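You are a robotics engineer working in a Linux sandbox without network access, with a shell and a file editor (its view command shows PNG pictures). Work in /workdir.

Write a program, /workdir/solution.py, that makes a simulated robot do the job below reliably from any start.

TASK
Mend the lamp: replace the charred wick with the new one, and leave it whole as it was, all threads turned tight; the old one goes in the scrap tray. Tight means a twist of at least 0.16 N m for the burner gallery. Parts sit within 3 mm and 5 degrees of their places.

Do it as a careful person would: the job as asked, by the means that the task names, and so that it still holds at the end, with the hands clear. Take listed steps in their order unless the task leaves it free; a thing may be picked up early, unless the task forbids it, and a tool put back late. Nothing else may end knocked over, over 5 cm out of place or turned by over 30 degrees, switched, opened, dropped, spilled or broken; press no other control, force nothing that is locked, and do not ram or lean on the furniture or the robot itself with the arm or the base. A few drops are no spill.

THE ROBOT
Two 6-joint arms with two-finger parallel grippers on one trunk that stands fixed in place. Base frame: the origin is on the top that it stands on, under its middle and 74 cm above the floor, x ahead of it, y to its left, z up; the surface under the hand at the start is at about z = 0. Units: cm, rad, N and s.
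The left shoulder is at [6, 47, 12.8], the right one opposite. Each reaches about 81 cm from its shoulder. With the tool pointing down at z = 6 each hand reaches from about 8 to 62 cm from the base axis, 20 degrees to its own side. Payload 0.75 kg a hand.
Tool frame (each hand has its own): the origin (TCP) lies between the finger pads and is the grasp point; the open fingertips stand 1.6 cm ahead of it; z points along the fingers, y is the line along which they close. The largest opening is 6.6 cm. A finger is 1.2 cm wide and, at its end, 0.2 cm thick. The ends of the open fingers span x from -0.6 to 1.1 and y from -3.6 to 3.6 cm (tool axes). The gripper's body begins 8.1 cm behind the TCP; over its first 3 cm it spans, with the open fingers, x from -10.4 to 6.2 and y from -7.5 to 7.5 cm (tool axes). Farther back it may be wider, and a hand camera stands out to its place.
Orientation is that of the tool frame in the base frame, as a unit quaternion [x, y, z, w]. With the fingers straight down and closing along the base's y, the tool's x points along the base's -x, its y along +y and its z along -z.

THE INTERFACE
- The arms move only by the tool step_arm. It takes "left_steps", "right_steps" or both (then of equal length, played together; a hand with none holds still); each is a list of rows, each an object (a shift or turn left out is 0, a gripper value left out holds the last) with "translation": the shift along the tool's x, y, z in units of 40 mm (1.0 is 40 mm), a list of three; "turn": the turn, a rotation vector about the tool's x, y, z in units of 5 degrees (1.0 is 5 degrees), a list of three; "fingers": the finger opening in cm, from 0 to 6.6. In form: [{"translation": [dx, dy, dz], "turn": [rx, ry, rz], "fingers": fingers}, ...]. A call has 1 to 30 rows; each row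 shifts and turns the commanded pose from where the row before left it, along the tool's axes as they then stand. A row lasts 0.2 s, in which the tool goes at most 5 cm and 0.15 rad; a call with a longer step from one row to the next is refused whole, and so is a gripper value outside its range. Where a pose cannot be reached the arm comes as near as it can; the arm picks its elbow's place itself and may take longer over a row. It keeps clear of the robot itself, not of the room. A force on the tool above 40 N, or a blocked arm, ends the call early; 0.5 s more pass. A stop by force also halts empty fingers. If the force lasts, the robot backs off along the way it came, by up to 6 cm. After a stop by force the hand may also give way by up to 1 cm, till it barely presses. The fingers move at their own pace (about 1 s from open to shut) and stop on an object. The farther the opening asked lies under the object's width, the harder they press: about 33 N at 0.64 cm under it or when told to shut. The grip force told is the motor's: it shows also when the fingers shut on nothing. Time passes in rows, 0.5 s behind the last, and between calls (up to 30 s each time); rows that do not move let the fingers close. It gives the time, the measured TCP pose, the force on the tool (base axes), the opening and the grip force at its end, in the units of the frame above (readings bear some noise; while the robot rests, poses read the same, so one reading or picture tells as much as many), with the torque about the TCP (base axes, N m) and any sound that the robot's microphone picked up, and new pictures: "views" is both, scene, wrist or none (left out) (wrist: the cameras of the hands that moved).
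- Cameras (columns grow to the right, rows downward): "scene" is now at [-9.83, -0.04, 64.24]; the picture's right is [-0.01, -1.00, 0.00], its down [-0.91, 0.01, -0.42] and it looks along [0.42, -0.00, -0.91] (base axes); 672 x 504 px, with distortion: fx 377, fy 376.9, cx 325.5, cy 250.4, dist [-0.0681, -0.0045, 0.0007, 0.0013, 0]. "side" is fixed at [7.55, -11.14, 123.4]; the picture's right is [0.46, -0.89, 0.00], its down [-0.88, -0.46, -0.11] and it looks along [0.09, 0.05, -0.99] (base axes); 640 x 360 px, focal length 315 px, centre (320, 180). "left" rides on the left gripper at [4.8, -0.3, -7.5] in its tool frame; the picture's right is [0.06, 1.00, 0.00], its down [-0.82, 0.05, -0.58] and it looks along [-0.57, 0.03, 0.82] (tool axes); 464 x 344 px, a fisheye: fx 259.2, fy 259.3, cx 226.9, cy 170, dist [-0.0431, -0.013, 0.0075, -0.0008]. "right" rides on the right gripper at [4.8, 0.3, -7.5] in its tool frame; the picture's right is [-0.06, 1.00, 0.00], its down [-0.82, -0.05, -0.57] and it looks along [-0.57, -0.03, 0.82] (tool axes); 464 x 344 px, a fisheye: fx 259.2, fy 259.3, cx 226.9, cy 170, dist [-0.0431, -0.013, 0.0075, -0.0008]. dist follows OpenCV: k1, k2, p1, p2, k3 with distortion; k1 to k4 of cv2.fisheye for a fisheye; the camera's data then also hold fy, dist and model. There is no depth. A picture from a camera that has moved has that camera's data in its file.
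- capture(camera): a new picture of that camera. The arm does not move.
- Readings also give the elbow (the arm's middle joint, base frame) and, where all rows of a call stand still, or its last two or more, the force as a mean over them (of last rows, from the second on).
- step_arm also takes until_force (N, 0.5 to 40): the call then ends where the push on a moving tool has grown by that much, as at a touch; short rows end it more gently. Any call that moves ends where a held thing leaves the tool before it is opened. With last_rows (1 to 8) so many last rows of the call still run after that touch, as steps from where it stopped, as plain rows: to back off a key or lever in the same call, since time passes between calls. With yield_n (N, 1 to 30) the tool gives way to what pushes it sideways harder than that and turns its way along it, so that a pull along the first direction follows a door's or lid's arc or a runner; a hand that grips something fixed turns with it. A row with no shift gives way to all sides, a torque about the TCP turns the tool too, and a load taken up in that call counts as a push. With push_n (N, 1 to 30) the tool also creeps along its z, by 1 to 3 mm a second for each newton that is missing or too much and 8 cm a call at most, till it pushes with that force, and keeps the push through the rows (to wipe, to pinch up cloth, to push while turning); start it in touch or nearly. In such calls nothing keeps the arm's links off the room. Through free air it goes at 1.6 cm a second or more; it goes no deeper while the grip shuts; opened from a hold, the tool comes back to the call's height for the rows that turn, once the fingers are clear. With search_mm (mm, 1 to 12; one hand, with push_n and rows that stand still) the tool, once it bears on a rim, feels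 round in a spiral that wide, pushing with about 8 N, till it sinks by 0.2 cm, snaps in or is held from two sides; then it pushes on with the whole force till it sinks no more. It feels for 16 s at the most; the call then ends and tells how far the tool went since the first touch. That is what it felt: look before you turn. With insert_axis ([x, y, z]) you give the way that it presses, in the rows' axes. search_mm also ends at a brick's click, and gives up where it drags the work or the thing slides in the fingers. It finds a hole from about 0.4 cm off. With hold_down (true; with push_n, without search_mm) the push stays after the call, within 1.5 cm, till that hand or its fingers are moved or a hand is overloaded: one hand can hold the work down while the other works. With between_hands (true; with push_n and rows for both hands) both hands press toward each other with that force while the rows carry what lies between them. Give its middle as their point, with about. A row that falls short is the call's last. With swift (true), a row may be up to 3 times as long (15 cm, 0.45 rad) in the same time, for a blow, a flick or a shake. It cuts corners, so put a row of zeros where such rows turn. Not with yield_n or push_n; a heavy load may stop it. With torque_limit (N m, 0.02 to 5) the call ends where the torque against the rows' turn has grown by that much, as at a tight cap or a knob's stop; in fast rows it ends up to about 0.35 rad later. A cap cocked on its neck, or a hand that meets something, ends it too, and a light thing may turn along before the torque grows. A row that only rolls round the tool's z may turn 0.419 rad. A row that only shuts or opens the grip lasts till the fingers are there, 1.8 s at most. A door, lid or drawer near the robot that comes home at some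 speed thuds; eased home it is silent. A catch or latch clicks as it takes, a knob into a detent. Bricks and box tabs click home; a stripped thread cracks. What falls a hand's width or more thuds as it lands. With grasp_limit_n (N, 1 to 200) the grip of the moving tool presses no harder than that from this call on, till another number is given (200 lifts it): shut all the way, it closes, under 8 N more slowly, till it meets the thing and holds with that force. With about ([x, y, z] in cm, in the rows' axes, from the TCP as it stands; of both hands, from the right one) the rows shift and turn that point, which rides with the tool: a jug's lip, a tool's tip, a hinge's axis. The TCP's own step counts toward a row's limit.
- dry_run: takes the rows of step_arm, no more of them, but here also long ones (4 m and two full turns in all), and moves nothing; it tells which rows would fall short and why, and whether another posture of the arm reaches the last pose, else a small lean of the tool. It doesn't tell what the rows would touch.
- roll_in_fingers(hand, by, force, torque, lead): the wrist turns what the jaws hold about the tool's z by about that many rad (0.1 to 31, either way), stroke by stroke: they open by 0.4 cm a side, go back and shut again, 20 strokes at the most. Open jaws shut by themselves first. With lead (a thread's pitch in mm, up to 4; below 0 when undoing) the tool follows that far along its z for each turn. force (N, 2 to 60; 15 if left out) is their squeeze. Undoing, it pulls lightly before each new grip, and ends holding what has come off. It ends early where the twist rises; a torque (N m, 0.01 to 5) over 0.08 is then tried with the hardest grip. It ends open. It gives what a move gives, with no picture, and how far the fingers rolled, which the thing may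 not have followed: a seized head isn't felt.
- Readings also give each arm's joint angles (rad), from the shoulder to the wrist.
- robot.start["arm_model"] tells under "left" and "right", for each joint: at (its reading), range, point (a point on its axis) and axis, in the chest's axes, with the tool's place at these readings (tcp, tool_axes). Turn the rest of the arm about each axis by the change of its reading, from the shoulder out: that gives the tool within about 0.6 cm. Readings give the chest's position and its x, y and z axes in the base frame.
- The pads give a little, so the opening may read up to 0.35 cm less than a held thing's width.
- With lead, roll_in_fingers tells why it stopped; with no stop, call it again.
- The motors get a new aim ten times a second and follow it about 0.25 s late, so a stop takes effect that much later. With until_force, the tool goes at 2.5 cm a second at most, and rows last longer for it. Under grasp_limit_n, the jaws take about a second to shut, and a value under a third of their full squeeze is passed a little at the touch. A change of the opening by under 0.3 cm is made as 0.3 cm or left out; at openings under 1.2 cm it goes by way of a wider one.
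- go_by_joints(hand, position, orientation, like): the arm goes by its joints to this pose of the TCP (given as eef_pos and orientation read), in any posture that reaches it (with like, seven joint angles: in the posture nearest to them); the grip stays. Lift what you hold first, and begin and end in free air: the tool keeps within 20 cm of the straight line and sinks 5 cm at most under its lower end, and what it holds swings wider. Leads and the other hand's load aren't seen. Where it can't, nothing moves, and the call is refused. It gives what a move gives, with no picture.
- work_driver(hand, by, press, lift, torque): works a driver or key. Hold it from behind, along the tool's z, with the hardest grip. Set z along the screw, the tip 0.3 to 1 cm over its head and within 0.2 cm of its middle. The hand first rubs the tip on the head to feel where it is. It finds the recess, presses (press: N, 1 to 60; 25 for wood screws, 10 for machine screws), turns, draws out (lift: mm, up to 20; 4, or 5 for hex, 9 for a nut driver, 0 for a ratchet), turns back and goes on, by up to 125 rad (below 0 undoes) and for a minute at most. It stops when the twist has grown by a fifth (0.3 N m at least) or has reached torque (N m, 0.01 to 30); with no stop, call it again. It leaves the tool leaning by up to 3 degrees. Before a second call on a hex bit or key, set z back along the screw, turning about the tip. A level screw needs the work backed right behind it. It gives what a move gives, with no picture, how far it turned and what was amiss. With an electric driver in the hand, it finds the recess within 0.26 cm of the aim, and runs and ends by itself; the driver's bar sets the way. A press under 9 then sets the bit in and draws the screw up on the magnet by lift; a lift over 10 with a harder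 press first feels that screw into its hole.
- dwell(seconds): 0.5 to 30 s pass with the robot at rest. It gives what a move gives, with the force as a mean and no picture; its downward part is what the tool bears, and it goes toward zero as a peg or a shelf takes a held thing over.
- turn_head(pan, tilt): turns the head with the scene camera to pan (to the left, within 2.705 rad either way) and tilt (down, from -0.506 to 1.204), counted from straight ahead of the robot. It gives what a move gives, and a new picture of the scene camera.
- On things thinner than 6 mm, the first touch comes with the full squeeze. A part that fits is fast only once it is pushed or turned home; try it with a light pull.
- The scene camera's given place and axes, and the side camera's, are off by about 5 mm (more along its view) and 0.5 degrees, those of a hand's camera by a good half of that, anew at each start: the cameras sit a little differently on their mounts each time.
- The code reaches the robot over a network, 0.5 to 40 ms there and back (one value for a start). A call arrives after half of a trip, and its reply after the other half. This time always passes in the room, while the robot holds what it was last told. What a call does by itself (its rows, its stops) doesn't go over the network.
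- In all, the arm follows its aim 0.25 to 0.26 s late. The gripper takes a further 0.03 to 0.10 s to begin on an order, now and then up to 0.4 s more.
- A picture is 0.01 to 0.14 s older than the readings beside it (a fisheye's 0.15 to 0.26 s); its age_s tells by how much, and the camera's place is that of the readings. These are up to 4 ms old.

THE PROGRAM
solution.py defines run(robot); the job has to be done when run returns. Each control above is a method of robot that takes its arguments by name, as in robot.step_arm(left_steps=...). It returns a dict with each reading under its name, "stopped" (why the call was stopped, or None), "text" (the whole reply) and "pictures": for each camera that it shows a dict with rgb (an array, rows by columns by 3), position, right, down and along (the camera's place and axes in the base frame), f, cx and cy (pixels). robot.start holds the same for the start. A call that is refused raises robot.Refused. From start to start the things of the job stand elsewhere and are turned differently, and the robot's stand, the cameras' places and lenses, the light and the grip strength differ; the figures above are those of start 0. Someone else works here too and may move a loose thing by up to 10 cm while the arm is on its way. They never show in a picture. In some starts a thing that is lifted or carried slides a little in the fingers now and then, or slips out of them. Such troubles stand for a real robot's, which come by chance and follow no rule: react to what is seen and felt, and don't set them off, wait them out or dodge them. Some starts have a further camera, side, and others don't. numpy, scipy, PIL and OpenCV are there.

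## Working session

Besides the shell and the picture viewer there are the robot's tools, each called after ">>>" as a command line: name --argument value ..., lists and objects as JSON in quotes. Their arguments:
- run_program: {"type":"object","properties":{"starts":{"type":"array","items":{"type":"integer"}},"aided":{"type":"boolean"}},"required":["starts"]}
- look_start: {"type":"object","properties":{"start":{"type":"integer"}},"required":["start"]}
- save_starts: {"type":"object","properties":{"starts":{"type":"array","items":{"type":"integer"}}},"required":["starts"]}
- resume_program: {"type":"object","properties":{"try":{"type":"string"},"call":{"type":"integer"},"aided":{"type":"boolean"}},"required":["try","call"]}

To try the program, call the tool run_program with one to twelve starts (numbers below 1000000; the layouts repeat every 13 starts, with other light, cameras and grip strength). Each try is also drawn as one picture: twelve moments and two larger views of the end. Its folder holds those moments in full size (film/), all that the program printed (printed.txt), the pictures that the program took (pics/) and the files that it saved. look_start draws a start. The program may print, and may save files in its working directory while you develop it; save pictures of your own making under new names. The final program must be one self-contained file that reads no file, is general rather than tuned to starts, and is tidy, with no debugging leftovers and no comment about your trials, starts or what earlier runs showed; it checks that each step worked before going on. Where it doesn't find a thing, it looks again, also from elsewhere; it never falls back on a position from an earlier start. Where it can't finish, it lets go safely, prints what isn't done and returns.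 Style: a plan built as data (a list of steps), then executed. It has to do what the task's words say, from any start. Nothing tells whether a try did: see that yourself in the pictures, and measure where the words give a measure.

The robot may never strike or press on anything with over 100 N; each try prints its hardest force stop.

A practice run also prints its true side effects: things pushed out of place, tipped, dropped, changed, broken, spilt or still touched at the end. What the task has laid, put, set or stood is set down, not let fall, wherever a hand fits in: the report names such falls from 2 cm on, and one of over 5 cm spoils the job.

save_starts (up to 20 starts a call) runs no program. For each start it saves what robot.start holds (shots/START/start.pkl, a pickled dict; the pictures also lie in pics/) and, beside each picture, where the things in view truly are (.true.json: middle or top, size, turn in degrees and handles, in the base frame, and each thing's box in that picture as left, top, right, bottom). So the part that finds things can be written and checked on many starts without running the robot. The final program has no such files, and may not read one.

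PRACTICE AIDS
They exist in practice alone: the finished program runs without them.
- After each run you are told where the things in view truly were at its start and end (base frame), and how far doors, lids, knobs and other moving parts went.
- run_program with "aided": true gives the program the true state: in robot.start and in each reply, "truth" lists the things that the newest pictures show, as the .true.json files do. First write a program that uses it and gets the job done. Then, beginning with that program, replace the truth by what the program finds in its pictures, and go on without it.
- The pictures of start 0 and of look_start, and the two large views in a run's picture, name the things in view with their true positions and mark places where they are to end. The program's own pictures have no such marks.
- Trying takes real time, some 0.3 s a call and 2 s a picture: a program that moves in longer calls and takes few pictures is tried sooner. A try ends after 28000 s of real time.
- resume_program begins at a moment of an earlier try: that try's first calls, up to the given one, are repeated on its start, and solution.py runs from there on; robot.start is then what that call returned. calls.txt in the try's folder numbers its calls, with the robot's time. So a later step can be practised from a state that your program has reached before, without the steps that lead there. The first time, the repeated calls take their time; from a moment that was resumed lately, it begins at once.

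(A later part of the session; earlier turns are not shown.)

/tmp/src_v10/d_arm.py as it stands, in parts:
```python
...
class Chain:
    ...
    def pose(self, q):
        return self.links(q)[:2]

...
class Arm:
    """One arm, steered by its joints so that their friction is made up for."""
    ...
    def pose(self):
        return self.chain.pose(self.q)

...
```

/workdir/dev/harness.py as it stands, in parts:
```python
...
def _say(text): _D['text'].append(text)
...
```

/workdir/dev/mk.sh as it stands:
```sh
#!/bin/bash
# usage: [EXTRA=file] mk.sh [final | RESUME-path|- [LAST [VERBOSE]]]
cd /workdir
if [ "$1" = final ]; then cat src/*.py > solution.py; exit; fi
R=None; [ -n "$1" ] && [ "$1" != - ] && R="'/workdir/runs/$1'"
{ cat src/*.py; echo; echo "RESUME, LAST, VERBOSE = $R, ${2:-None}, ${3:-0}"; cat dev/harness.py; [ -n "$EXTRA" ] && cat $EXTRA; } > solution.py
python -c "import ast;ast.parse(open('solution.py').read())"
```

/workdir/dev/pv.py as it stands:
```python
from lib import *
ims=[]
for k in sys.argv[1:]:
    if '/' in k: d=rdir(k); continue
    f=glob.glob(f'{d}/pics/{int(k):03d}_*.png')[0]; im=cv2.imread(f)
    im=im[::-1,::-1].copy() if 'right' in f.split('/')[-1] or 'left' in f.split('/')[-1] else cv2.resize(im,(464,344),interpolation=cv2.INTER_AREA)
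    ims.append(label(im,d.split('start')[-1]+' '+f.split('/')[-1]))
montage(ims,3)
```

>>> run_program --starts '[147,148,149,150,151,152,153,154,155,156,157,158]'

```text
start 147: the program ran to its end; ended at 1524 s after 912 calls; force stops 0; side effects: none; picture: runs/074_start147/film.png
truly, at the start (base frame, cm): lamp base middle [17.7, 0.9, 7.0], turned -81.0 degrees; new wick middle [2.1, -14.4, 1.8], turned -80.0 degrees; lamp chimney middle [17.7, 0.9, 17.9], turned -81.0 degrees; lamp shade middle [17.7, 0.9, 17.3], turned -81.0 degrees; burner gallery middle [17.7, 0.9, 11.2], turned -81.0 degrees; flame spreader middle [17.7, 0.9, 13.9], turned -81.0 degrees; scrap top [21.6, -20.9, 0.4], turned -111.0 degrees; scrap tray middle [21.6, -20.9, 1.1], turned -111.0 degrees; wooden holder middle [15.3, 20.1, 0.8], turned -70.0 degrees; leaflet middle [43.4, -36.0, 13.3], turned -90.0 degrees
truly, at the end (base frame, cm): lamp base middle [17.6, 1.0, 7.0], turned -81.0 degrees; new wick middle [17.6, 1.0, 12.2], turned -103.0 degrees; lamp chimney middle [17.6, 1.0, 17.9], turned -82.0 degrees; lamp shade middle [17.7, 1.0, 17.3], turned -80.0 degrees; burner gallery middle [17.6, 1.0, 11.2], turned -132.0 degrees; flame spreader middle [17.6, 1.0, 13.9], turned -80.0 degrees; charred wick middle [21.8, -20.8, 2.2], turned -97.0 degrees; scrap top [21.6, -20.9, 0.4], turned -111.0 degrees; leaflet middle [43.4, -36.0, 13.3], turned -90.0 degrees; scrap tray middle [21.6, -20.9, 1.1], turned -111.0 degrees
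find the things
gauge the right arm
gauge the left arm
take the shade off
take the chimney off
hold the lamp's foot
pull the flame spreader out
unscrew the burner gallery
put the burner gallery aside
put the charred wick in the scrap tray
fit the new wick
  it sits 0.6 mm and 0.5 degrees off its place
put the burner gallery on
  it sits 0.4 mm and 0.5 degrees off its place
screw the burner gallery tight
  the twist is 0.42 N m; it sits 0.6 mm and 0.1 degrees off its place
press the flame spreader in
  it sits 1.2 mm and 0.7 degrees off its place
let go of the lamp's foot
put the chimney on
  it sits 0.4 mm and 0.2 degrees off its place
put the shade on
  it sits 0.8 mm and 0.5 degrees off its place
see that the charred wick is still in the tray
stand clear
The lamp is mended.

start 148: the program ran to its end; ended at 1503 s after 894 calls; force stops 0; side effects: none; picture: runs/074_start148/film.png
truly, at the start (base frame, cm): lamp base middle [16.0, 3.3, 7.0], turned -95.0 degrees; new wick middle [0.8, -15.4, 1.8], turned -84.0 degrees; lamp chimney middle [16.0, 3.3, 17.9], turned -95.0 degrees; lamp shade middle [16.0, 3.3, 17.3], turned -95.0 degrees; burner gallery middle [16.0, 3.3, 11.2], turned -95.0 degrees; flame spreader middle [16.0, 3.3, 13.9], turned -95.0 degrees; scrap top [14.1, -19.5, 0.4], turned -61.0 degrees; scrap tray middle [14.1, -19.5, 1.1], turned -61.0 degrees; leaflet middle [39.4, -35.1, 13.3], turned -103.0 degrees; wooden holder middle [16.4, 31.2, 0.8], turned -94.0 degrees
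truly, at the end (base frame, cm): lamp base middle [16.2, 2.7, 7.0], turned -93.0 degrees; new wick middle [16.3, 2.7, 12.2], turned -143.0 degrees; lamp chimney middle [16.3, 2.7, 17.9], turned -95.0 degrees; lamp shade middle [16.4, 2.6, 17.3], turned -91.0 degrees; burner gallery middle [16.2, 2.7, 11.2], turned -121.0 degrees; flame spreader middle [16.2, 2.7, 13.9], turned -95.0 degrees; charred wick middle [14.1, -19.2, 2.2], turned -100.0 degrees; scrap top [14.1, -19.5, 0.4], turned -61.0 degrees; leaflet middle [39.4, -35.1, 13.3], turned -103.0 degrees; wooden holder middle [16.4, 31.2, 0.8], turned -94.0 degrees
find the things
gauge the right arm
gauge the left arm
take the shade off
take the chimney off
hold the lamp's foot
pull the flame spreader out
unscrew the burner gallery
put the burner gallery aside
put the charred wick in the scrap tray
fit the new wick
  it sits 1.0 mm and 0.6 degrees off its place
put the burner gallery on
  it sits 0.4 mm and 0.9 degrees off its place
screw the burner gallery tight
  the twist is 0.31 N m; it sits 0.7 mm and 0.6 degrees off its place
press the flame spreader in
  it sits 0.5 mm and 0.8 degrees off its place
let go of the lamp's foot
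put the chimney on
  it sits 0.6 mm and 0.3 degrees off its place
put the shade on
  it sits 1.9 mm and 0.4 degrees off its place
see that the charred wick is still in the tray
stand clear
The lamp is mended.

start 149: the program ran to its end; ended at 1484 s after 882 calls; force stops 0; side effects: none; picture: runs/074_start149/film.png
truly, at the start (base frame, cm): lamp base middle [16.2, -2.9, 7.0], turned -82.0 degrees; new wick middle [-3.1, -12.8, 1.8], turned -106.0 degrees; lamp chimney middle [16.2, -2.9, 17.9], turned -82.0 degrees; lamp shade middle [16.2, -2.9, 17.3], turned -82.0 degrees; burner gallery middle [16.2, -2.9, 11.2], turned -82.0 degrees; flame spreader middle [16.2, -2.9, 13.9], turned -82.0 degrees; scrap top [12.3, -20.6, 0.4], turned -91.0 degrees; leaflet middle [40.1, -37.0, 13.3], turned -71.0 degrees; scrap tray middle [12.3, -20.6, 1.1], turned -91.0 degrees; wooden holder middle [12.5, 26.7, 0.8], turned -71.0 degrees
truly, at the end (base frame, cm): lamp base middle [16.3, -3.5, 7.0], turned -79.0 degrees; new wick middle [16.3, -3.5, 12.2], turned -133.0 degrees; lamp chimney middle [16.3, -3.5, 17.9], turned -82.0 degrees; lamp shade middle [16.3, -3.5, 17.3], turned -83.0 degrees; burner gallery middle [16.3, -3.5, 11.2], turned -129.0 degrees; flame spreader middle [16.3, -3.5, 13.9], turned -82.0 degrees; charred wick middle [13.0, -20.6, 2.2], turned -81.0 degrees; scrap top [12.3, -20.6, 0.4], turned -91.0 degrees; leaflet middle [40.1, -37.0, 13.3], turned -71.0 degrees; wooden holder middle [12.5, 26.7, 0.8], turned -71.0 degrees
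find the things
gauge the right arm
gauge the left arm
take the shade off
take the chimney off
hold the lamp's foot
pull the flame spreader out
unscrew the burner gallery
put the burner gallery aside
put the charred wick in the scrap tray
fit the new wick
  it sits 0.7 mm and 0.5 degrees off its place
put the burner gallery on
  it sits 0.1 mm and 0.3 degrees off its place
screw the burner gallery tight
  the twist is 0.32 N m; it sits 0.4 mm and 0.3 degrees off its place
press the flame spreader in
  it sits 1.7 mm and 0.1 degrees off its place
let go of the lamp's foot
put the chimney on
  it sits 0.6 mm and 0.0 degrees off its place
put the shade on
  it sits 1.0 mm and 0.5 degrees off its place
see that the charred wick is still in the tray
stand clear
The lamp is mended.

start 150: the program ran to its end; ended at 1411 s after 855 calls; force stops 0; side effects: none; picture: runs/074_start150/film.png
truly, at the start (base frame, cm): lamp base middle [16.2, -9.6, 7.0], turned -75.0 degrees; new wick middle [-3.7, -19.5, 1.8], turned -102.0 degrees; lamp chimney middle [16.2, -9.6, 17.9], turned -75.0 degrees; lamp shade middle [16.2, -9.6, 17.3], turned -75.0 degrees; burner gallery middle [16.2, -9.6, 11.2], turned -75.0 degrees; flame spreader middle [16.2, -9.6, 13.9], turned -75.0 degrees; scrap top [12.9, -30.7, 0.4], turned -102.0 degrees; leaflet middle [47.0, -36.1, 13.3], turned -81.0 degrees; scrap tray middle [12.9, -30.7, 1.1], turned -102.0 degrees
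truly, at the end (base frame, cm): lamp base middle [16.3, -10.1, 7.0], turned -74.0 degrees; new wick middle [16.4, -10.0, 12.2], turned -137.0 degrees; lamp chimney middle [16.4, -10.1, 17.9], turned -75.0 degrees; lamp shade middle [16.5, -10.1, 17.3], turned -74.0 degrees; burner gallery middle [16.3, -10.1, 11.2], turned -117.0 degrees; flame spreader middle [16.3, -10.1, 13.9], turned -74.0 degrees; charred wick middle [13.4, -30.4, 2.2], turned -81.0 degrees; scrap top [12.9, -30.7, 0.4], turned -102.0 degrees; leaflet middle [47.0, -36.1, 13.3], turned -81.0 degrees; scrap tray middle [12.9, -30.7, 1.1], turned -102.0 degrees
find the things
gauge the right arm
gauge the left arm
take the shade off
take the chimney off
hold the lamp's foot
pull the flame spreader out
unscrew the burner gallery
put the burner gallery aside
put the charred wick in the scrap tray
fit the new wick
  it sits 0.8 mm and 0.2 degrees off its place
put the burner gallery on
  it sits 0.3 mm and 0.1 degrees off its place
screw the burner gallery tight
  the twist is 0.30 N m; it sits 0.5 mm and 0.2 degrees off its place
press the flame spreader in
  it sits 1.2 mm and 0.5 degrees off its place
let go of the lamp's foot
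put the chimney on
  it sits 0.6 mm and 0.2 degrees off its place
put the shade on
  it sits 1.7 mm and 0.4 degrees off its place
see that the charred wick is still in the tray
stand clear
The lamp is mended.

start 151: the program ran to its end; ended at 1683 s after 991 calls; force stops 0; side effects: none; picture: runs/074_start151/film.png
truly, at the start (base frame, cm): lamp base middle [17.4, 2.5, 7.0], turned -109.0 degrees; new wick middle [-2.7, -14.2, 1.8], turned -124.0 degrees; lamp chimney middle [17.4, 2.5, 17.9], turned -109.0 degrees; lamp shade middle [17.4, 2.5, 17.3], turned -109.0 degrees; burner gallery middle [17.4, 2.5, 11.2], turned -109.0 degrees; flame spreader middle [17.4, 2.5, 13.9], turned -109.0 degrees; scrap top [19.4, -19.3, 0.4], turned -76.0 degrees; scrap tray middle [19.4, -19.3, 1.1], turned -76.0 degrees; leaflet middle [40.7, -38.4, 13.3], turned -96.0 degrees; wooden holder middle [-3.2, 15.0, 0.8], turned -65.0 degrees
truly, at the end (base frame, cm): lamp base middle [17.5, 2.1, 7.0], turned -111.0 degrees; new wick middle [17.5, 2.1, 12.2], turned -174.0 degrees; lamp chimney middle [17.6, 2.0, 17.9], turned -111.0 degrees; lamp shade middle [17.5, 2.1, 17.3], turned -110.0 degrees; burner gallery middle [17.5, 2.1, 11.2], turned -145.0 degrees; flame spreader middle [17.5, 2.1, 13.9], turned 130.0 degrees; charred wick middle [19.6, -19.2, 2.2], turned -123.0 degrees; scrap top [19.4, -19.3, 0.4], turned -76.0 degrees; leaflet middle [40.7, -38.4, 13.3], turned -96.0 degrees
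find the things
gauge the right arm
gauge the left arm
take the shade off
take the chimney off
hold the lamp's foot
pull the flame spreader out
unscrew the burner gallery
put the burner gallery aside
put the charred wick in the scrap tray
fit the new wick
  it sits 0.7 mm and 0.8 degrees off its place
put the burner gallery on
  it sits 0.3 mm and 0.5 degrees off its place
screw the burner gallery tight
  the twist is 0.31 N m; it sits 1.1 mm and 1.1 degrees off its place
press the flame spreader in
  the flame spreader is no longer before the fingers
  it sits 1.3 mm and 0.2 degrees off its place
let go of the lamp's foot
put the chimney on
  it sits 1.1 mm and 0.1 degrees off its place
put the shade on
  it sits 0.8 mm and 0.2 degrees off its place
see that the charred wick is still in the tray
stand clear
The lamp is mended.

start 152: the program ran to its end; ended at 1498 s after 895 calls; force stops 0; side effects: none; picture: runs/074_start152/film.png
truly, at the start (base frame, cm): lamp base middle [18.7, -0.7, 7.0], turned -67.0 degrees; new wick middle [-0.5, -9.8, 1.8], turned -117.0 degrees; lamp chimney middle [18.7, -0.7, 17.9], turned -67.0 degrees; lamp shade middle [18.7, -0.7, 17.3], turned -67.0 degrees; burner gallery middle [18.7, -0.7, 11.2], turned -67.0 degrees; flame spreader middle [18.7, -0.7, 13.9], turned -67.0 degrees; scrap top [12.5, -23.3, 0.4], turned -81.0 degrees; leaflet middle [40.4, -39.0, 13.3], turned -80.0 degrees; scrap tray middle [12.5, -23.3, 1.1], turned -81.0 degrees; wooden holder middle [1.5, 11.7, 0.8], turned -56.0 degrees
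truly, at the end (base frame, cm): lamp base middle [18.8, -0.5, 7.0], turned -68.0 degrees; new wick middle [18.8, -0.6, 12.2], turned -123.0 degrees; lamp chimney middle [18.8, -0.5, 17.9], turned -61.0 degrees; lamp shade middle [18.8, -0.6, 17.3], turned -68.0 degrees; burner gallery middle [18.8, -0.5, 11.2], turned -96.0 degrees; flame spreader middle [18.8, -0.5, 13.9], turned -69.0 degrees; charred wick middle [12.8, -23.1, 2.2], turned -68.0 degrees; scrap top [12.5, -23.3, 0.4], turned -81.0 degrees; leaflet middle [40.4, -39.0, 13.3], turned -80.0 degrees
find the things
gauge the right arm
gauge the left arm
take the shade off
take the chimney off
hold the lamp's foot
pull the flame spreader out
unscrew the burner gallery
put the burner gallery aside
put the charred wick in the scrap tray
fit the new wick
  it sits 0.6 mm and 0.6 degrees off its place
put the burner gallery on
  it sits 0.3 mm and 0.3 degrees off its place
screw the burner gallery tight
  the twist is 0.50 N m; it sits 0.5 mm and 0.8 degrees off its place
press the flame spreader in
  it sits 1.0 mm and 0.7 degrees off its place
let go of the lamp's foot
put the chimney on
  it sits 0.9 mm and 0.1 degrees off its place
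put the shade on
  it sits 1.2 mm and 0.3 degrees off its place
see that the charred wick is still in the tray
stand clear
The lamp is mended.

start 153: the program ran to its end; ended at 1483 s after 889 calls; force stops 0; side effects: none; picture: runs/074_start153/film.png
truly, at the start (base frame, cm): lamp base middle [14.4, -5.5, 7.0], turned -89.0 degrees; new wick middle [-7.4, -9.3, 1.8], turned -106.0 degrees; lamp chimney middle [14.4, -5.5, 17.9], turned -89.0 degrees; lamp shade middle [14.4, -5.5, 17.3], turned -89.0 degrees; burner gallery middle [14.4, -5.5, 11.2], turned -89.0 degrees; flame spreader middle [14.4, -5.5, 13.9], turned -89.0 degrees; scrap top [10.9, -26.6, 0.4], turned -98.0 degrees; leaflet middle [37.4, -34.9, 13.3], turned -94.0 degrees; scrap tray middle [10.9, -26.6, 1.1], turned -98.0 degrees
truly, at the end (base frame, cm): lamp base middle [14.4, -5.4, 7.0], turned -89.0 degrees; new wick middle [14.4, -5.5, 12.2], turned -138.0 degrees; lamp chimney middle [14.4, -5.4, 17.9], turned -89.0 degrees; lamp shade middle [14.4, -5.5, 17.3], turned -89.0 degrees; burner gallery middle [14.4, -5.4, 11.2], turned -127.0 degrees; flame spreader middle [14.4, -5.4, 13.9], turned -90.0 degrees; charred wick middle [11.4, -26.5, 2.2], turned -93.0 degrees; scrap top [10.9, -26.5, 0.4], turned -98.0 degrees; leaflet middle [37.4, -34.9, 13.3], turned -94.0 degrees
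find the things
gauge the right arm
gauge the left arm
take the shade off
take the chimney off
hold the lamp's foot
pull the flame spreader out
unscrew the burner gallery
put the burner gallery aside
put the charred wick in the scrap tray
fit the new wick
  it sits 1.0 mm and 0.6 degrees off its place
put the burner gallery on
  it sits 0.6 mm and 0.4 degrees off its place
screw the burner gallery tight
  the twist is 0.30 N m; it sits 0.7 mm and 0.2 degrees off its place
press the flame spreader in
  it sits 1.1 mm and 1.0 degrees off its place
let go of the lamp's foot
put the chimney on
  it sits 1.1 mm and 0.2 degrees off its place
put the shade on
  it sits 0.4 mm and 0.4 degrees off its place
see that the charred wick is still in the tray
stand clear
The lamp is mended.

start 154: the program ran to its end; ended at 1415 s after 852 calls; force stops 0; side effects: none; picture: runs/074_start154/film.png
truly, at the start (base frame, cm): lamp base middle [16.4, -13.2, 7.0], turned -89.0 degrees; new wick middle [6.1, -25.1, 1.8], turned -91.0 degrees; lamp chimney middle [16.4, -13.2, 17.9], turned -89.0 degrees; lamp shade middle [16.4, -13.2, 17.3], turned -89.0 degrees; burner gallery middle [16.4, -13.2, 11.2], turned -89.0 degrees; flame spreader middle [16.4, -13.2, 13.9], turned -89.0 degrees; scrap top [19.0, -31.1, 0.4], turned -99.0 degrees; leaflet middle [43.7, -38.0, 13.3], turned -94.0 degrees; scrap tray middle [19.0, -31.1, 1.1], turned -99.0 degrees
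truly, at the end (base frame, cm): lamp base middle [16.6, -13.4, 7.0], turned -90.0 degrees; new wick middle [16.6, -13.4, 12.2], turned -88.0 degrees; lamp chimney middle [16.6, -13.4, 17.9], turned -92.0 degrees; lamp shade middle [16.6, -13.4, 17.3], turned -89.0 degrees; burner gallery middle [16.6, -13.4, 11.2], turned -100.0 degrees; flame spreader middle [16.6, -13.4, 13.9], turned -55.0 degrees; charred wick middle [19.0, -30.8, 2.2], turned -111.0 degrees; scrap top [19.0, -31.1, 0.4], turned -99.0 degrees; leaflet middle [43.7, -38.0, 13.3], turned -94.0 degrees; scrap tray middle [19.0, -31.1, 1.1], turned -99.0 degrees
find the things
gauge the right arm
gauge the left arm
take the shade off
take the chimney off
hold the lamp's foot
pull the flame spreader out
unscrew the burner gallery
put the burner gallery aside
put the charred wick in the scrap tray
fit the new wick
  it sits 0.6 mm and 0.4 degrees off its place
put the burner gallery on
  it sits 0.2 mm and 0.4 degrees off its place
screw the burner gallery tight
  the twist is 0.30 N m; it sits 0.3 mm and 0.6 degrees off its place
press the flame spreader in
  it sits 1.3 mm and 0.7 degrees off its place
let go of the lamp's foot
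put the chimney on
  it sits 0.4 mm and 0.4 degrees off its place
put the shade on
  it sits 0.9 mm and 0.3 degrees off its place
see that the charred wick is still in the tray
stand clear
The lamp is mended.

start 155: the program ran to its end; ended at 1639 s after 926 calls; force stops 0; side effects: none; picture: runs/074_start155/film.png
truly, at the start (base frame, cm): lamp base middle [18.4, 1.1, 7.0], turned -67.0 degrees; new wick middle [0.6, -18.5, 1.8], turned -81.0 degrees; lamp chimney middle [18.4, 1.1, 17.9], turned -67.0 degrees; lamp shade middle [18.4, 1.1, 17.3], turned -67.0 degrees; burner gallery middle [18.4, 1.1, 11.2], turned -67.0 degrees; flame spreader middle [18.4, 1.1, 13.9], turned -67.0 degrees; scrap top [15.1, -20.6, 0.4], turned -64.0 degrees; leaflet middle [37.5, -37.7, 13.3], turned -97.0 degrees; scrap tray middle [15.1, -20.6, 1.1], turned -64.0 degrees
truly, at the end (base frame, cm): lamp base middle [18.4, 1.2, 7.0], turned -67.0 degrees; new wick middle [18.5, 1.3, 12.2], turned -109.0 degrees; lamp chimney middle [18.5, 1.3, 17.9], turned -89.0 degrees; lamp shade middle [18.5, 1.3, 17.3], turned -68.0 degrees; burner gallery middle [18.4, 1.2, 11.2], turned -51.0 degrees; flame spreader middle [18.4, 1.2, 13.9], turned -48.0 degrees; charred wick middle [15.3, -20.6, 2.2], turned -75.0 degrees; scrap top [15.1, -20.6, 0.4], turned -64.0 degrees; leaflet middle [37.5, -37.7, 13.3], turned -97.0 degrees
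find the things
gauge the right arm
gauge the left arm
take the shade off
take the chimney off
hold the lamp's foot
pull the flame spreader out
unscrew the burner gallery
put the burner gallery aside
put the charred wick in the scrap tray
fit the new wick
  it sits 0.7 mm and 0.4 degrees off its place
put the burner gallery on
  it sits 0.4 mm and 0.9 degrees off its place
screw the burner gallery tight
  the twist is 0.31 N m; it sits 0.3 mm and 0.5 degrees off its place
press the flame spreader in
  it sits 1.2 mm and 0.4 degrees off its place
let go of the lamp's foot
put the chimney on
  it sits 0.8 mm and 0.4 degrees off its place
put the shade on
  it sits 1.4 mm and 0.4 degrees off its place
see that the charred wick is still in the tray
stand clear
The lamp is mended.

start 156: the program ran to its end; ended at 1505 s after 893 calls; force stops 0; side effects: none; picture: runs/074_start156/film.png
truly, at the start (base frame, cm): lamp base middle [17.8, -1.2, 7.0], turned -109.0 degrees; new wick middle [1.2, -15.1, 1.8], turned -102.0 degrees; lamp chimney middle [17.8, -1.2, 17.9], turned -109.0 degrees; lamp shade middle [17.8, -1.2, 17.3], turned -109.0 degrees; burner gallery middle [17.8, -1.2, 11.2], turned -109.0 degrees; flame spreader middle [17.8, -1.2, 13.9], turned -109.0 degrees; scrap top [10.9, -23.5, 0.4], turned -89.0 degrees; leaflet middle [38.3, -39.1, 13.3], turned -102.0 degrees; scrap tray middle [10.9, -23.5, 1.1], turned -89.0 degrees; wooden holder middle [14.5, 20.0, 0.8], turned -121.0 degrees
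truly, at the end (base frame, cm): lamp base middle [17.8, -1.0, 7.0], turned -109.0 degrees; new wick middle [17.8, -1.0, 12.2], turned 171.0 degrees; lamp chimney middle [17.8, -1.0, 17.9], turned -109.0 degrees; lamp shade middle [17.9, -0.9, 17.3], turned -110.0 degrees; burner gallery middle [17.8, -1.0, 11.2], turned -138.0 degrees; flame spreader middle [17.8, -1.0, 13.9], turned -110.0 degrees; charred wick middle [11.3, -23.2, 2.2], turned -106.0 degrees; scrap top [10.9, -23.5, 0.4], turned -89.0 degrees; leaflet middle [38.3, -39.1, 13.3], turned -102.0 degrees
find the things
gauge the right arm
gauge the left arm
take the shade off
take the chimney off
hold the lamp's foot
pull the flame spreader out
unscrew the burner gallery
put the burner gallery aside
put the charred wick in the scrap tray
fit the new wick
  it sits 0.5 mm and 0.5 degrees off its place
put the burner gallery on
  it sits 0.2 mm and 0.7 degrees off its place
screw the burner gallery tight
  the twist is 0.31 N m; it sits 0.3 mm and 0.2 degrees off its place
press the flame spreader in
  it sits 1.1 mm and 0.9 degrees off its place
let go of the lamp's foot
put the chimney on
  it sits 0.9 mm and 0.3 degrees off its place
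put the shade on
  it sits 1.7 mm and 0.5 degrees off its place
see that the charred wick is still in the tray
stand clear
The lamp is mended.

start 157: the program ran to its end; ended at 969 s after 502 calls; force stops 0; side effects: ol gallery is still touched; picture: runs/074_start157/film.png
truly, at the start (base frame, cm): lamp base middle [17.1, -6.9, 7.0], turned -99.0 degrees; new wick middle [-2.1, -18.0, 1.8], turned -76.0 degrees; lamp chimney middle [17.1, -6.9, 17.9], turned -99.0 degrees; lamp shade middle [17.1, -6.9, 17.3], turned -99.0 degrees; flame spreader middle [17.1, -6.9, 13.9], turned -99.0 degrees; scrap top [21.6, -27.3, 0.4], turned -114.0 degrees; leaflet middle [45.0, -33.7, 13.3], turned -78.0 degrees; scrap tray middle [21.6, -27.3, 1.1], turned -114.0 degrees
truly, at the end (base frame, cm): lamp base middle [17.1, -6.8, 7.0], turned -99.0 degrees; new wick middle [17.2, -6.9, 12.2], turned -107.0 degrees; lamp chimney middle [45.4, 1.6, 6.8], turned -123.0 degrees; lamp shade middle [34.9, 5.2, 4.1], turned -112.0 degrees; burner gallery middle [30.5, -45.7, 35.5], turned -137.0 degrees; flame spreader middle [31.6, -39.4, 1.7], turned -158.0 degrees; charred wick middle [21.8, -27.1, 2.2], turned -122.0 degrees; scrap top [21.6, -27.3, 0.4], turned -114.0 degrees; leaflet middle [45.0, -33.7, 13.3], turned -78.0 degrees; scrap tray middle [21.6, -27.3, 1.1], turned -114.0 degrees
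find the things
gauge the right arm
gauge the left arm
take the shade off
take the chimney off
hold the lamp's foot
pull the flame spreader out
unscrew the burner gallery
put the burner gallery aside
put the charred wick in the scrap tray
fit the new wick
  it sits 0.8 mm and 0.6 degrees off its place
put the burner gallery on
  it found no way there; nothing moved
  it found no way there; nothing moved
  it found no way there; nothing moved
  it found no way there; nothing moved
  it found no way there; nothing moved
  it found no way there; nothing moved
put down what is in the hand
  it found no way there; nothing moved
  it found no way there; nothing moved
  it found no way there; nothing moved
  it found no way there; nothing moved
  it found no way there; nothing moved
  it found no way there; nothing moved
let go of the lamp's foot
stand clear
NOT DONE: put the burner gallery on; screw the burner gallery tight; press the flame spreader in; let go of the lamp's foot; put the chimney on; put the shade on; see that the charred wick is still in the tray; stand clear

start 158: the program ran to its end; ended at 692 s after 244 calls; force stops 0; side effects: none; picture: runs/074_start158/film.png
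truly, at the start (base frame, cm): lamp base middle [18.0, -8.8, 7.0], turned -88.0 degrees; new wick middle [4.2, -13.9, 1.8], turned -99.0 degrees; lamp chimney middle [18.0, -8.8, 17.9], turned -88.0 degrees; lamp shade middle [18.0, -8.8, 17.3], turned -88.0 degrees; flame spreader middle [18.0, -8.8, 13.9], turned -88.0 degrees; scrap top [14.4, -28.4, 0.4], turned -76.0 degrees; leaflet middle [50.6, -39.8, 13.3], turned -91.0 degrees; scrap tray middle [14.4, -28.4, 1.1], turned -76.0 degrees
truly, at the end (base frame, cm): lamp base middle [18.0, -8.8, 7.0], turned -88.0 degrees; new wick middle [4.2, -13.9, 1.8], turned -99.0 degrees; lamp chimney middle [18.0, -8.9, 17.9], turned -95.0 degrees; lamp shade middle [42.8, -7.6, 4.1], turned -118.0 degrees; burner gallery middle [18.0, -8.8, 11.2], turned -88.0 degrees; flame spreader middle [18.0, -8.8, 13.9], turned -88.0 degrees; charred wick middle [18.0, -8.9, 12.2], turned -90.0 degrees; scrap top [14.4, -28.4, 0.4], turned -76.0 degrees; leaflet middle [50.6, -39.8, 13.3], turned -91.0 degrees; scrap tray middle [14.4, -28.4, 1.1], turned -76.0 degrees
find the things
gauge the right arm
gauge the left arm
take the shade off
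take the chimney off
  the right arm was stopped: stopped in row 7 (right hand): the held thing left the tool; the commanded pose is now the measured one
  the hand cannot get at the chimney
  the hand cannot get at the chimney
  the hand cannot get at the chimney
  the hand cannot get at the chimney
  the hand cannot get at the chimney
put down what is in the hand
let go of the lamp's foot
stand clear
NOT DONE: take the chimney off; hold the lamp's foot; pull the flame spreader out; unscrew the burner gallery; put the burner gallery aside; put the charred wick in the scrap tray; fit the new wick; put the burner gallery on; screw the burner gallery tight; press the flame spreader in; let go of the lamp's foot; put the chimney on; put the shade on; see that the charred wick is still in the tray; stand clear
```

View /workdir/runs/074_start157/film.png

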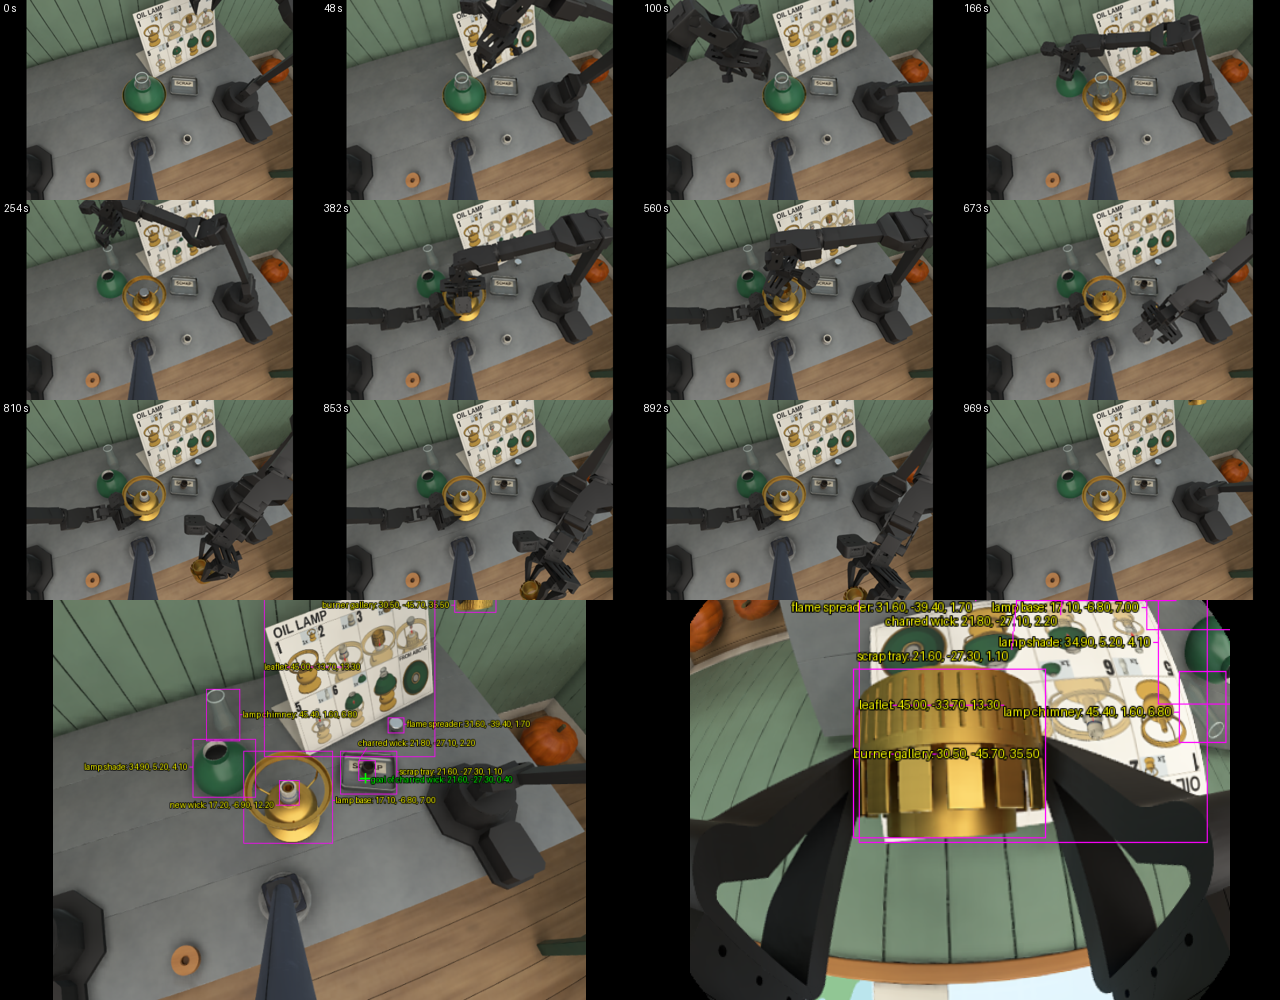

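```bash
cd /workdir; tail -42 runs/074_start157/calls.txt | tr '\n' ';'; echo; ls runs/074_start157/pics/*.png | xargs -n1 basename | sort -n | tail -8 | tr '\n' ' '; echo; tail -125 runs/074_start158/calls.txt | awk '{printf "%s:%s%s ", $1, $2, ($4=="step_arm"?"":"/"$4)}'; echo;  ls runs/074_start158/pics/*.png | xargs -n1 basename | sort -n | tr '\n' ' '
```

```text
449 872.5 s capture;450 878.7 s step_arm;451 879.8 s step_arm;452 881.4 s step_arm;453 882.1 s step_arm;454 882.1 s capture;455 888.5 s step_arm;456 889.6 s step_arm;457 891.1 s step_arm;458 891.8 s step_arm;459 891.8 s capture;460 897.9 s step_arm;461 899.0 s step_arm;462 900.5 s step_arm;463 901.3 s step_arm;464 901.3 s capture;465 907.7 s step_arm;466 908.4 s go_by_joints;467 909.4 s step_arm;468 910.1 s go_by_joints;469 911.4 s step_arm;470 912.5 s step_arm;471 913.3 s step_arm;472 913.3 s capture;473 919.6 s step_arm;474 920.7 s step_arm;475 922.2 s step_arm;476 923.4 s step_arm;477 924.1 s step_arm;478 924.1 s capture;479 927.2 s step_arm;480 929.4 s step_arm;481 930.5 s step_arm;482 931.6 s step_arm;483 933.3 s step_arm;484 938.9 s step_arm;485 940.1 s go_by_joints;486 946.6 s step_arm;487 951.7 s step_arm;488 958.9 s step_arm;489 965.4 s step_arm;490 968.7 s step_arm;
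516_right.png 517_scene.png 522_right.png 523_scene.png 531_right.png 532_scene.png 538_right.png 539_scene.png 
120:276.0 121:282.6 122:288.7 123:289.4 124:297.7 125:302.2 126:302.9 127:309.6 128:310.9 129:311.6 130:318.8 131:325.3 132:327.1 133:327.8 134:336.0 135:342.5 136:343.5 137:344.2 138:350.7 139:354.9 140:355.6 141:362.1 142:368.7 143:372.0 144:372.7 145:380.9 146:387.4 147:391.4 148:392.1 149:393.2 150:393.9 151:395.1 152:395.8 153:403.7 154:404.5 155:410.2 156:410.9 157:417.5 158:420.0 159:420.7 160:423.4 161:423.4/capture 162:426.5 163:433.1 164:435.6 165:436.4 166:442.9 167:444.3 168:445.0 169:451.5 170:457.1 171:457.8 172:466.1 173:467.8 174:468.6 175:473.1 176:473.8 177:478.8 178:479.5 179:482.2 180:482.2/capture 181:485.4 182:491.9 183:494.9 184:495.6 185:502.1 186:503.4 187:504.2 188:510.7 189:516.0 190:516.8 191:525.1 192:526.5 193:527.2 194:533.8 195:536.3 196:537.0 197:543.6 198:548.6 199:549.3 200:551.9 201:551.9/capture 202:554.8 203:561.5 204:564.1 205:564.8 206:571.4 207:572.7 208:573.4 209:580.0 210:585.4 211:586.1 212:594.5 213:596.2 214:596.9 215:601.0 216:601.8 217:606.3 218:607.0 219:609.7 220:609.7/capture 221:612.9 222:619.4 223:622.1 224:622.8 225:629.4 226:630.7 227:631.4 228:638.0 229:643.5 230:644.2 231:652.7 232:654.0 233:654.8 234:661.3 235:663.8 236:664.5 237:671.1 238:676.0 239:676.7 240:679.5 241:679.5/capture 242:682.7 243:689.3 244:691.8 
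000_left.png 000_right.png 000_scene.png 000_side.png 012_scene.png 013_side.png 017_right.png 020_right.png 022_right.png 026_right.png 029_right.png 036_left.png 040_left.png 042_left.png 046_left.png 049_left.png 056_right.png 077_right.png 078_scene.png 082_right.png 103_right.png 106_right.png 131_scene.png 134_right.png 138_right.png 142_right.png 146_right.png 149_right.png 153_right.png 157_right.png 160_right.png 165_right.png 170_right.png 174_right.png 178_right.png 183_right.png 185_right.png 187_right.png 190_right.png 192_right.png 195_right.png 197_scene.png 201_right.png 204_right.png 208_right.png 211_right.png 213_right.png 216_right.png 218_scene.png 222_right.png 225_right.png 229_right.png 232_right.png 235_right.png 239_right.png 241_scene.png 245_right.png 248_right.png 252_right.png 255_right.png 257_right.png 259_right.png 261_scene.png 265_right.png 268_right.png 272_right.png 275_right.png 278_right.png 281_right.png 284_scene.png 
```

```bash
cd /workdir && cat > dev/x8.py <<'E'
_swing0 = Arm.swing
def _swing_refused(self, order):
    try: return _swing0(self, order)
    except Exception as e:
        _say(f"     REFUSED swing from q {self.q.round(3).tolist()} order {self.order.round(3).tolist()} to {order.round(3).tolist()} place {self.motor.pose(order)[0]} : {e}")
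        raise
Arm.swing = _swing_refused
E
EXTRA=dev/x8.py dev/mk.sh - && cd dev && python pv.py 74/158 106 134 138 142 146 149 153 157 160 && cp ../view/a.png ../view/r158.png
```

```text
(no output)
```

View /workdir/view/r158.png

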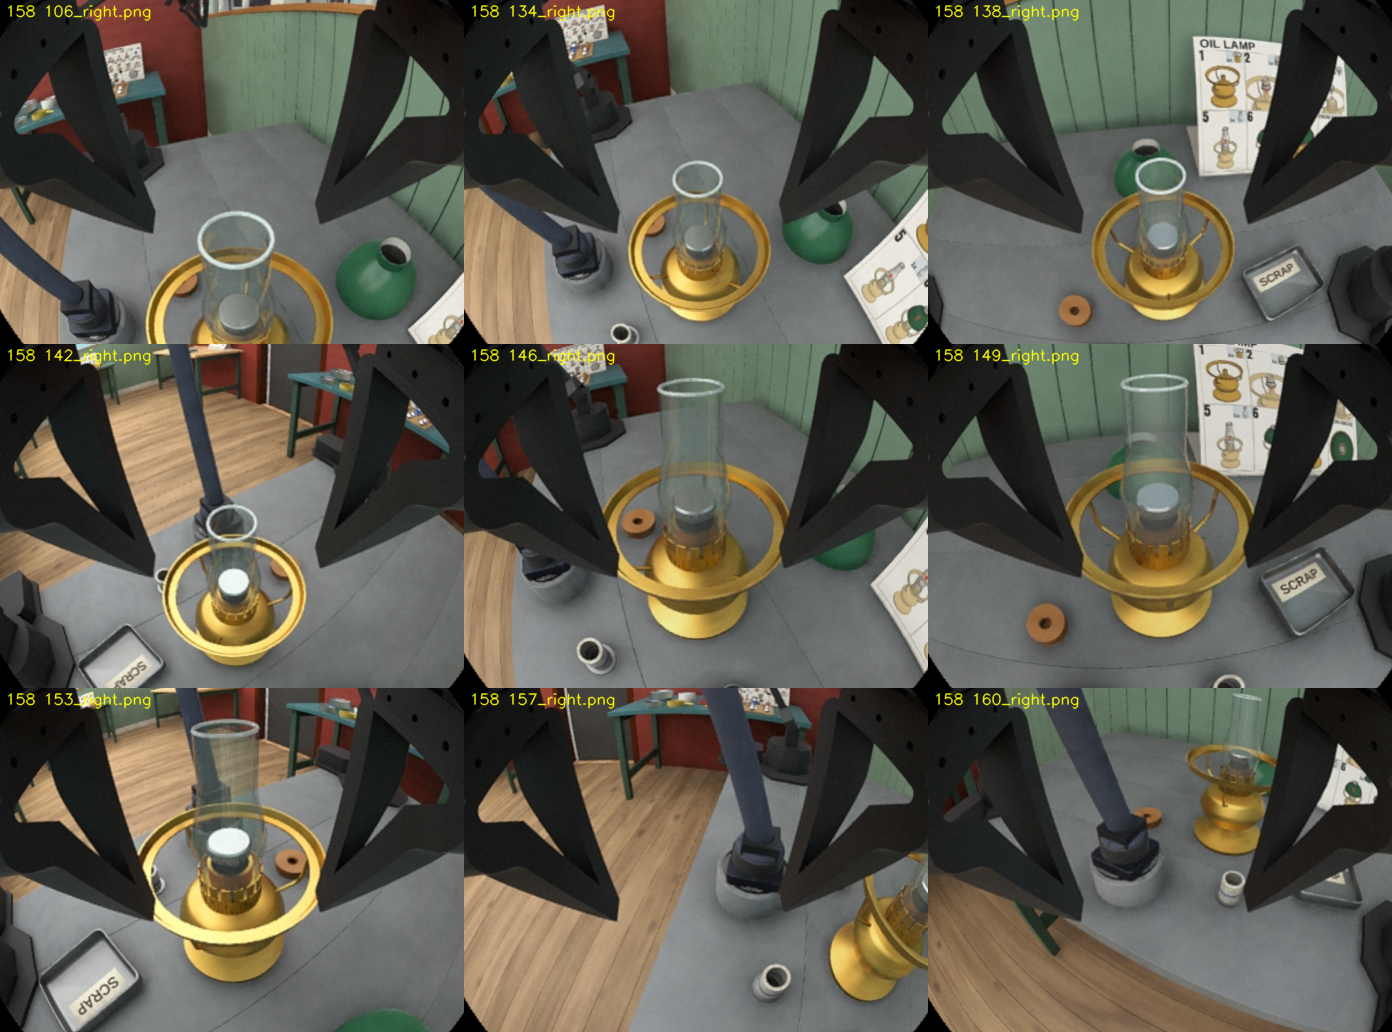

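>>> run_program --starts '[157,158,155]' --aided true

```text
start 157: the program ran to its end; ended at 1471 s after 874 calls; force stops 0; side effects: none; picture: runs/075_start157/film.png
truly, at the start (base frame, cm): lamp base middle [17.1, -6.9, 7.0], turned -99.0 degrees; new wick middle [-2.1, -18.0, 1.8], turned -76.0 degrees; lamp chimney middle [17.1, -6.9, 17.9], turned -99.0 degrees; lamp shade middle [17.1, -6.9, 17.3], turned -99.0 degrees; flame spreader middle [17.1, -6.9, 13.9], turned -99.0 degrees; scrap top [21.6, -27.3, 0.4], turned -114.0 degrees; leaflet middle [45.0, -33.7, 13.3], turned -78.0 degrees; scrap tray middle [21.6, -27.3, 1.1], turned -114.0 degrees
truly, at the end (base frame, cm): lamp base middle [17.0, -6.9, 7.0], turned -99.0 degrees; new wick middle [17.1, -6.9, 12.2], turned -69.0 degrees; lamp chimney middle [17.0, -6.9, 17.9], turned -59.0 degrees; lamp shade middle [17.1, -6.9, 17.3], turned -99.0 degrees; burner gallery middle [17.0, -6.9, 11.2], turned -122.0 degrees; flame spreader middle [17.0, -6.9, 13.9], turned -98.0 degrees; charred wick middle [21.8, -27.1, 2.2], turned -123.0 degrees; scrap top [21.6, -27.3, 0.4], turned -114.0 degrees; leaflet middle [45.0, -33.7, 13.3], turned -78.0 degrees; scrap tray middle [21.6, -27.3, 1.1], turned -114.0 degrees
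[10] 1.0mm/0.1deg | [11] 0.1mm/0.2deg | [12] the twist is 0.30 N m; 0.7mm/0.8deg | [13] 0.8mm/1.0deg | [15] 1.1mm/0.3deg | [16] 1.5mm/0.5deg
ALL DONE 874 calls 1470.7 s, cpu 72

start 158: the program ran to its end; ended at 1424 s after 846 calls; force stops 0; side effects: none; picture: runs/075_start158/film.png
truly, at the start (base frame, cm): lamp base middle [18.0, -8.8, 7.0], turned -88.0 degrees; new wick middle [4.2, -13.9, 1.8], turned -99.0 degrees; lamp chimney middle [18.0, -8.8, 17.9], turned -88.0 degrees; lamp shade middle [18.0, -8.8, 17.3], turned -88.0 degrees; flame spreader middle [18.0, -8.8, 13.9], turned -88.0 degrees; scrap top [14.4, -28.4, 0.4], turned -76.0 degrees; leaflet middle [50.6, -39.8, 13.3], turned -91.0 degrees; scrap tray middle [14.4, -28.4, 1.1], turned -76.0 degrees
truly, at the end (base frame, cm): lamp base middle [17.9, -9.4, 7.0], turned -85.0 degrees; new wick middle [18.0, -9.4, 12.2], turned -77.0 degrees; lamp chimney middle [18.0, -9.4, 17.9], turned -93.0 degrees; lamp shade middle [18.0, -9.3, 17.3], turned -93.0 degrees; burner gallery middle [17.9, -9.4, 11.2], turned -120.0 degrees; flame spreader middle [17.9, -9.4, 13.9], turned -88.0 degrees; charred wick middle [14.6, -28.5, 2.2], turned -93.0 degrees; scrap top [14.4, -28.4, 0.4], turned -76.0 degrees; leaflet middle [50.6, -39.8, 13.3], turned -91.0 degrees; scrap tray middle [14.4, -28.4, 1.1], turned -76.0 degrees
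[10] 1.6mm/0.5deg | [11] 0.6mm/0.6deg | [12] the twist is 0.51 N m; 0.8mm/0.3deg | [13] 1.0mm/0.4deg | [15] 1.2mm/0.2deg | [16] 0.8mm/0.4deg
ALL DONE 846 calls 1423.8 s, cpu 66

start 155: the program ran to its end; ended at 1500 s after 896 calls; force stops 0; side effects: none; picture: runs/075_start155/film.png
truly, at the start (base frame, cm): lamp base middle [18.4, 1.1, 7.0], turned -67.0 degrees; new wick middle [0.6, -18.5, 1.8], turned -81.0 degrees; lamp chimney middle [18.4, 1.1, 17.9], turned -67.0 degrees; lamp shade middle [18.4, 1.1, 17.3], turned -67.0 degrees; burner gallery middle [18.4, 1.1, 11.2], turned -67.0 degrees; flame spreader middle [18.4, 1.1, 13.9], turned -67.0 degrees; scrap top [15.1, -20.6, 0.4], turned -64.0 degrees; leaflet middle [37.5, -37.7, 13.3], turned -97.0 degrees; scrap tray middle [15.1, -20.6, 1.1], turned -64.0 degrees
truly, at the end (base frame, cm): lamp base middle [18.5, 1.2, 7.0], turned -67.0 degrees; new wick middle [18.5, 1.2, 12.2], turned -68.0 degrees; lamp chimney middle [18.5, 1.2, 17.9], turned -26.0 degrees; lamp shade middle [18.6, 1.2, 17.3], turned -68.0 degrees; burner gallery middle [18.5, 1.2, 11.2], turned -102.0 degrees; flame spreader middle [18.5, 1.2, 13.9], turned -47.0 degrees; charred wick middle [15.5, -20.5, 2.2], turned -73.0 degrees; scrap top [15.1, -20.6, 0.4], turned -64.0 degrees; leaflet middle [37.5, -37.7, 13.3], turned -97.0 degrees
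[10] 1.1mm/0.3deg | [11] 0.8mm/0.9deg | [12] the twist is 0.31 N m; 0.5mm/0.6deg | [13] 0.9mm/0.4deg | [15] 0.6mm/0.2deg | [16] 1.3mm/0.3deg
ALL DONE 896 calls 1499.8 s, cpu 65
```

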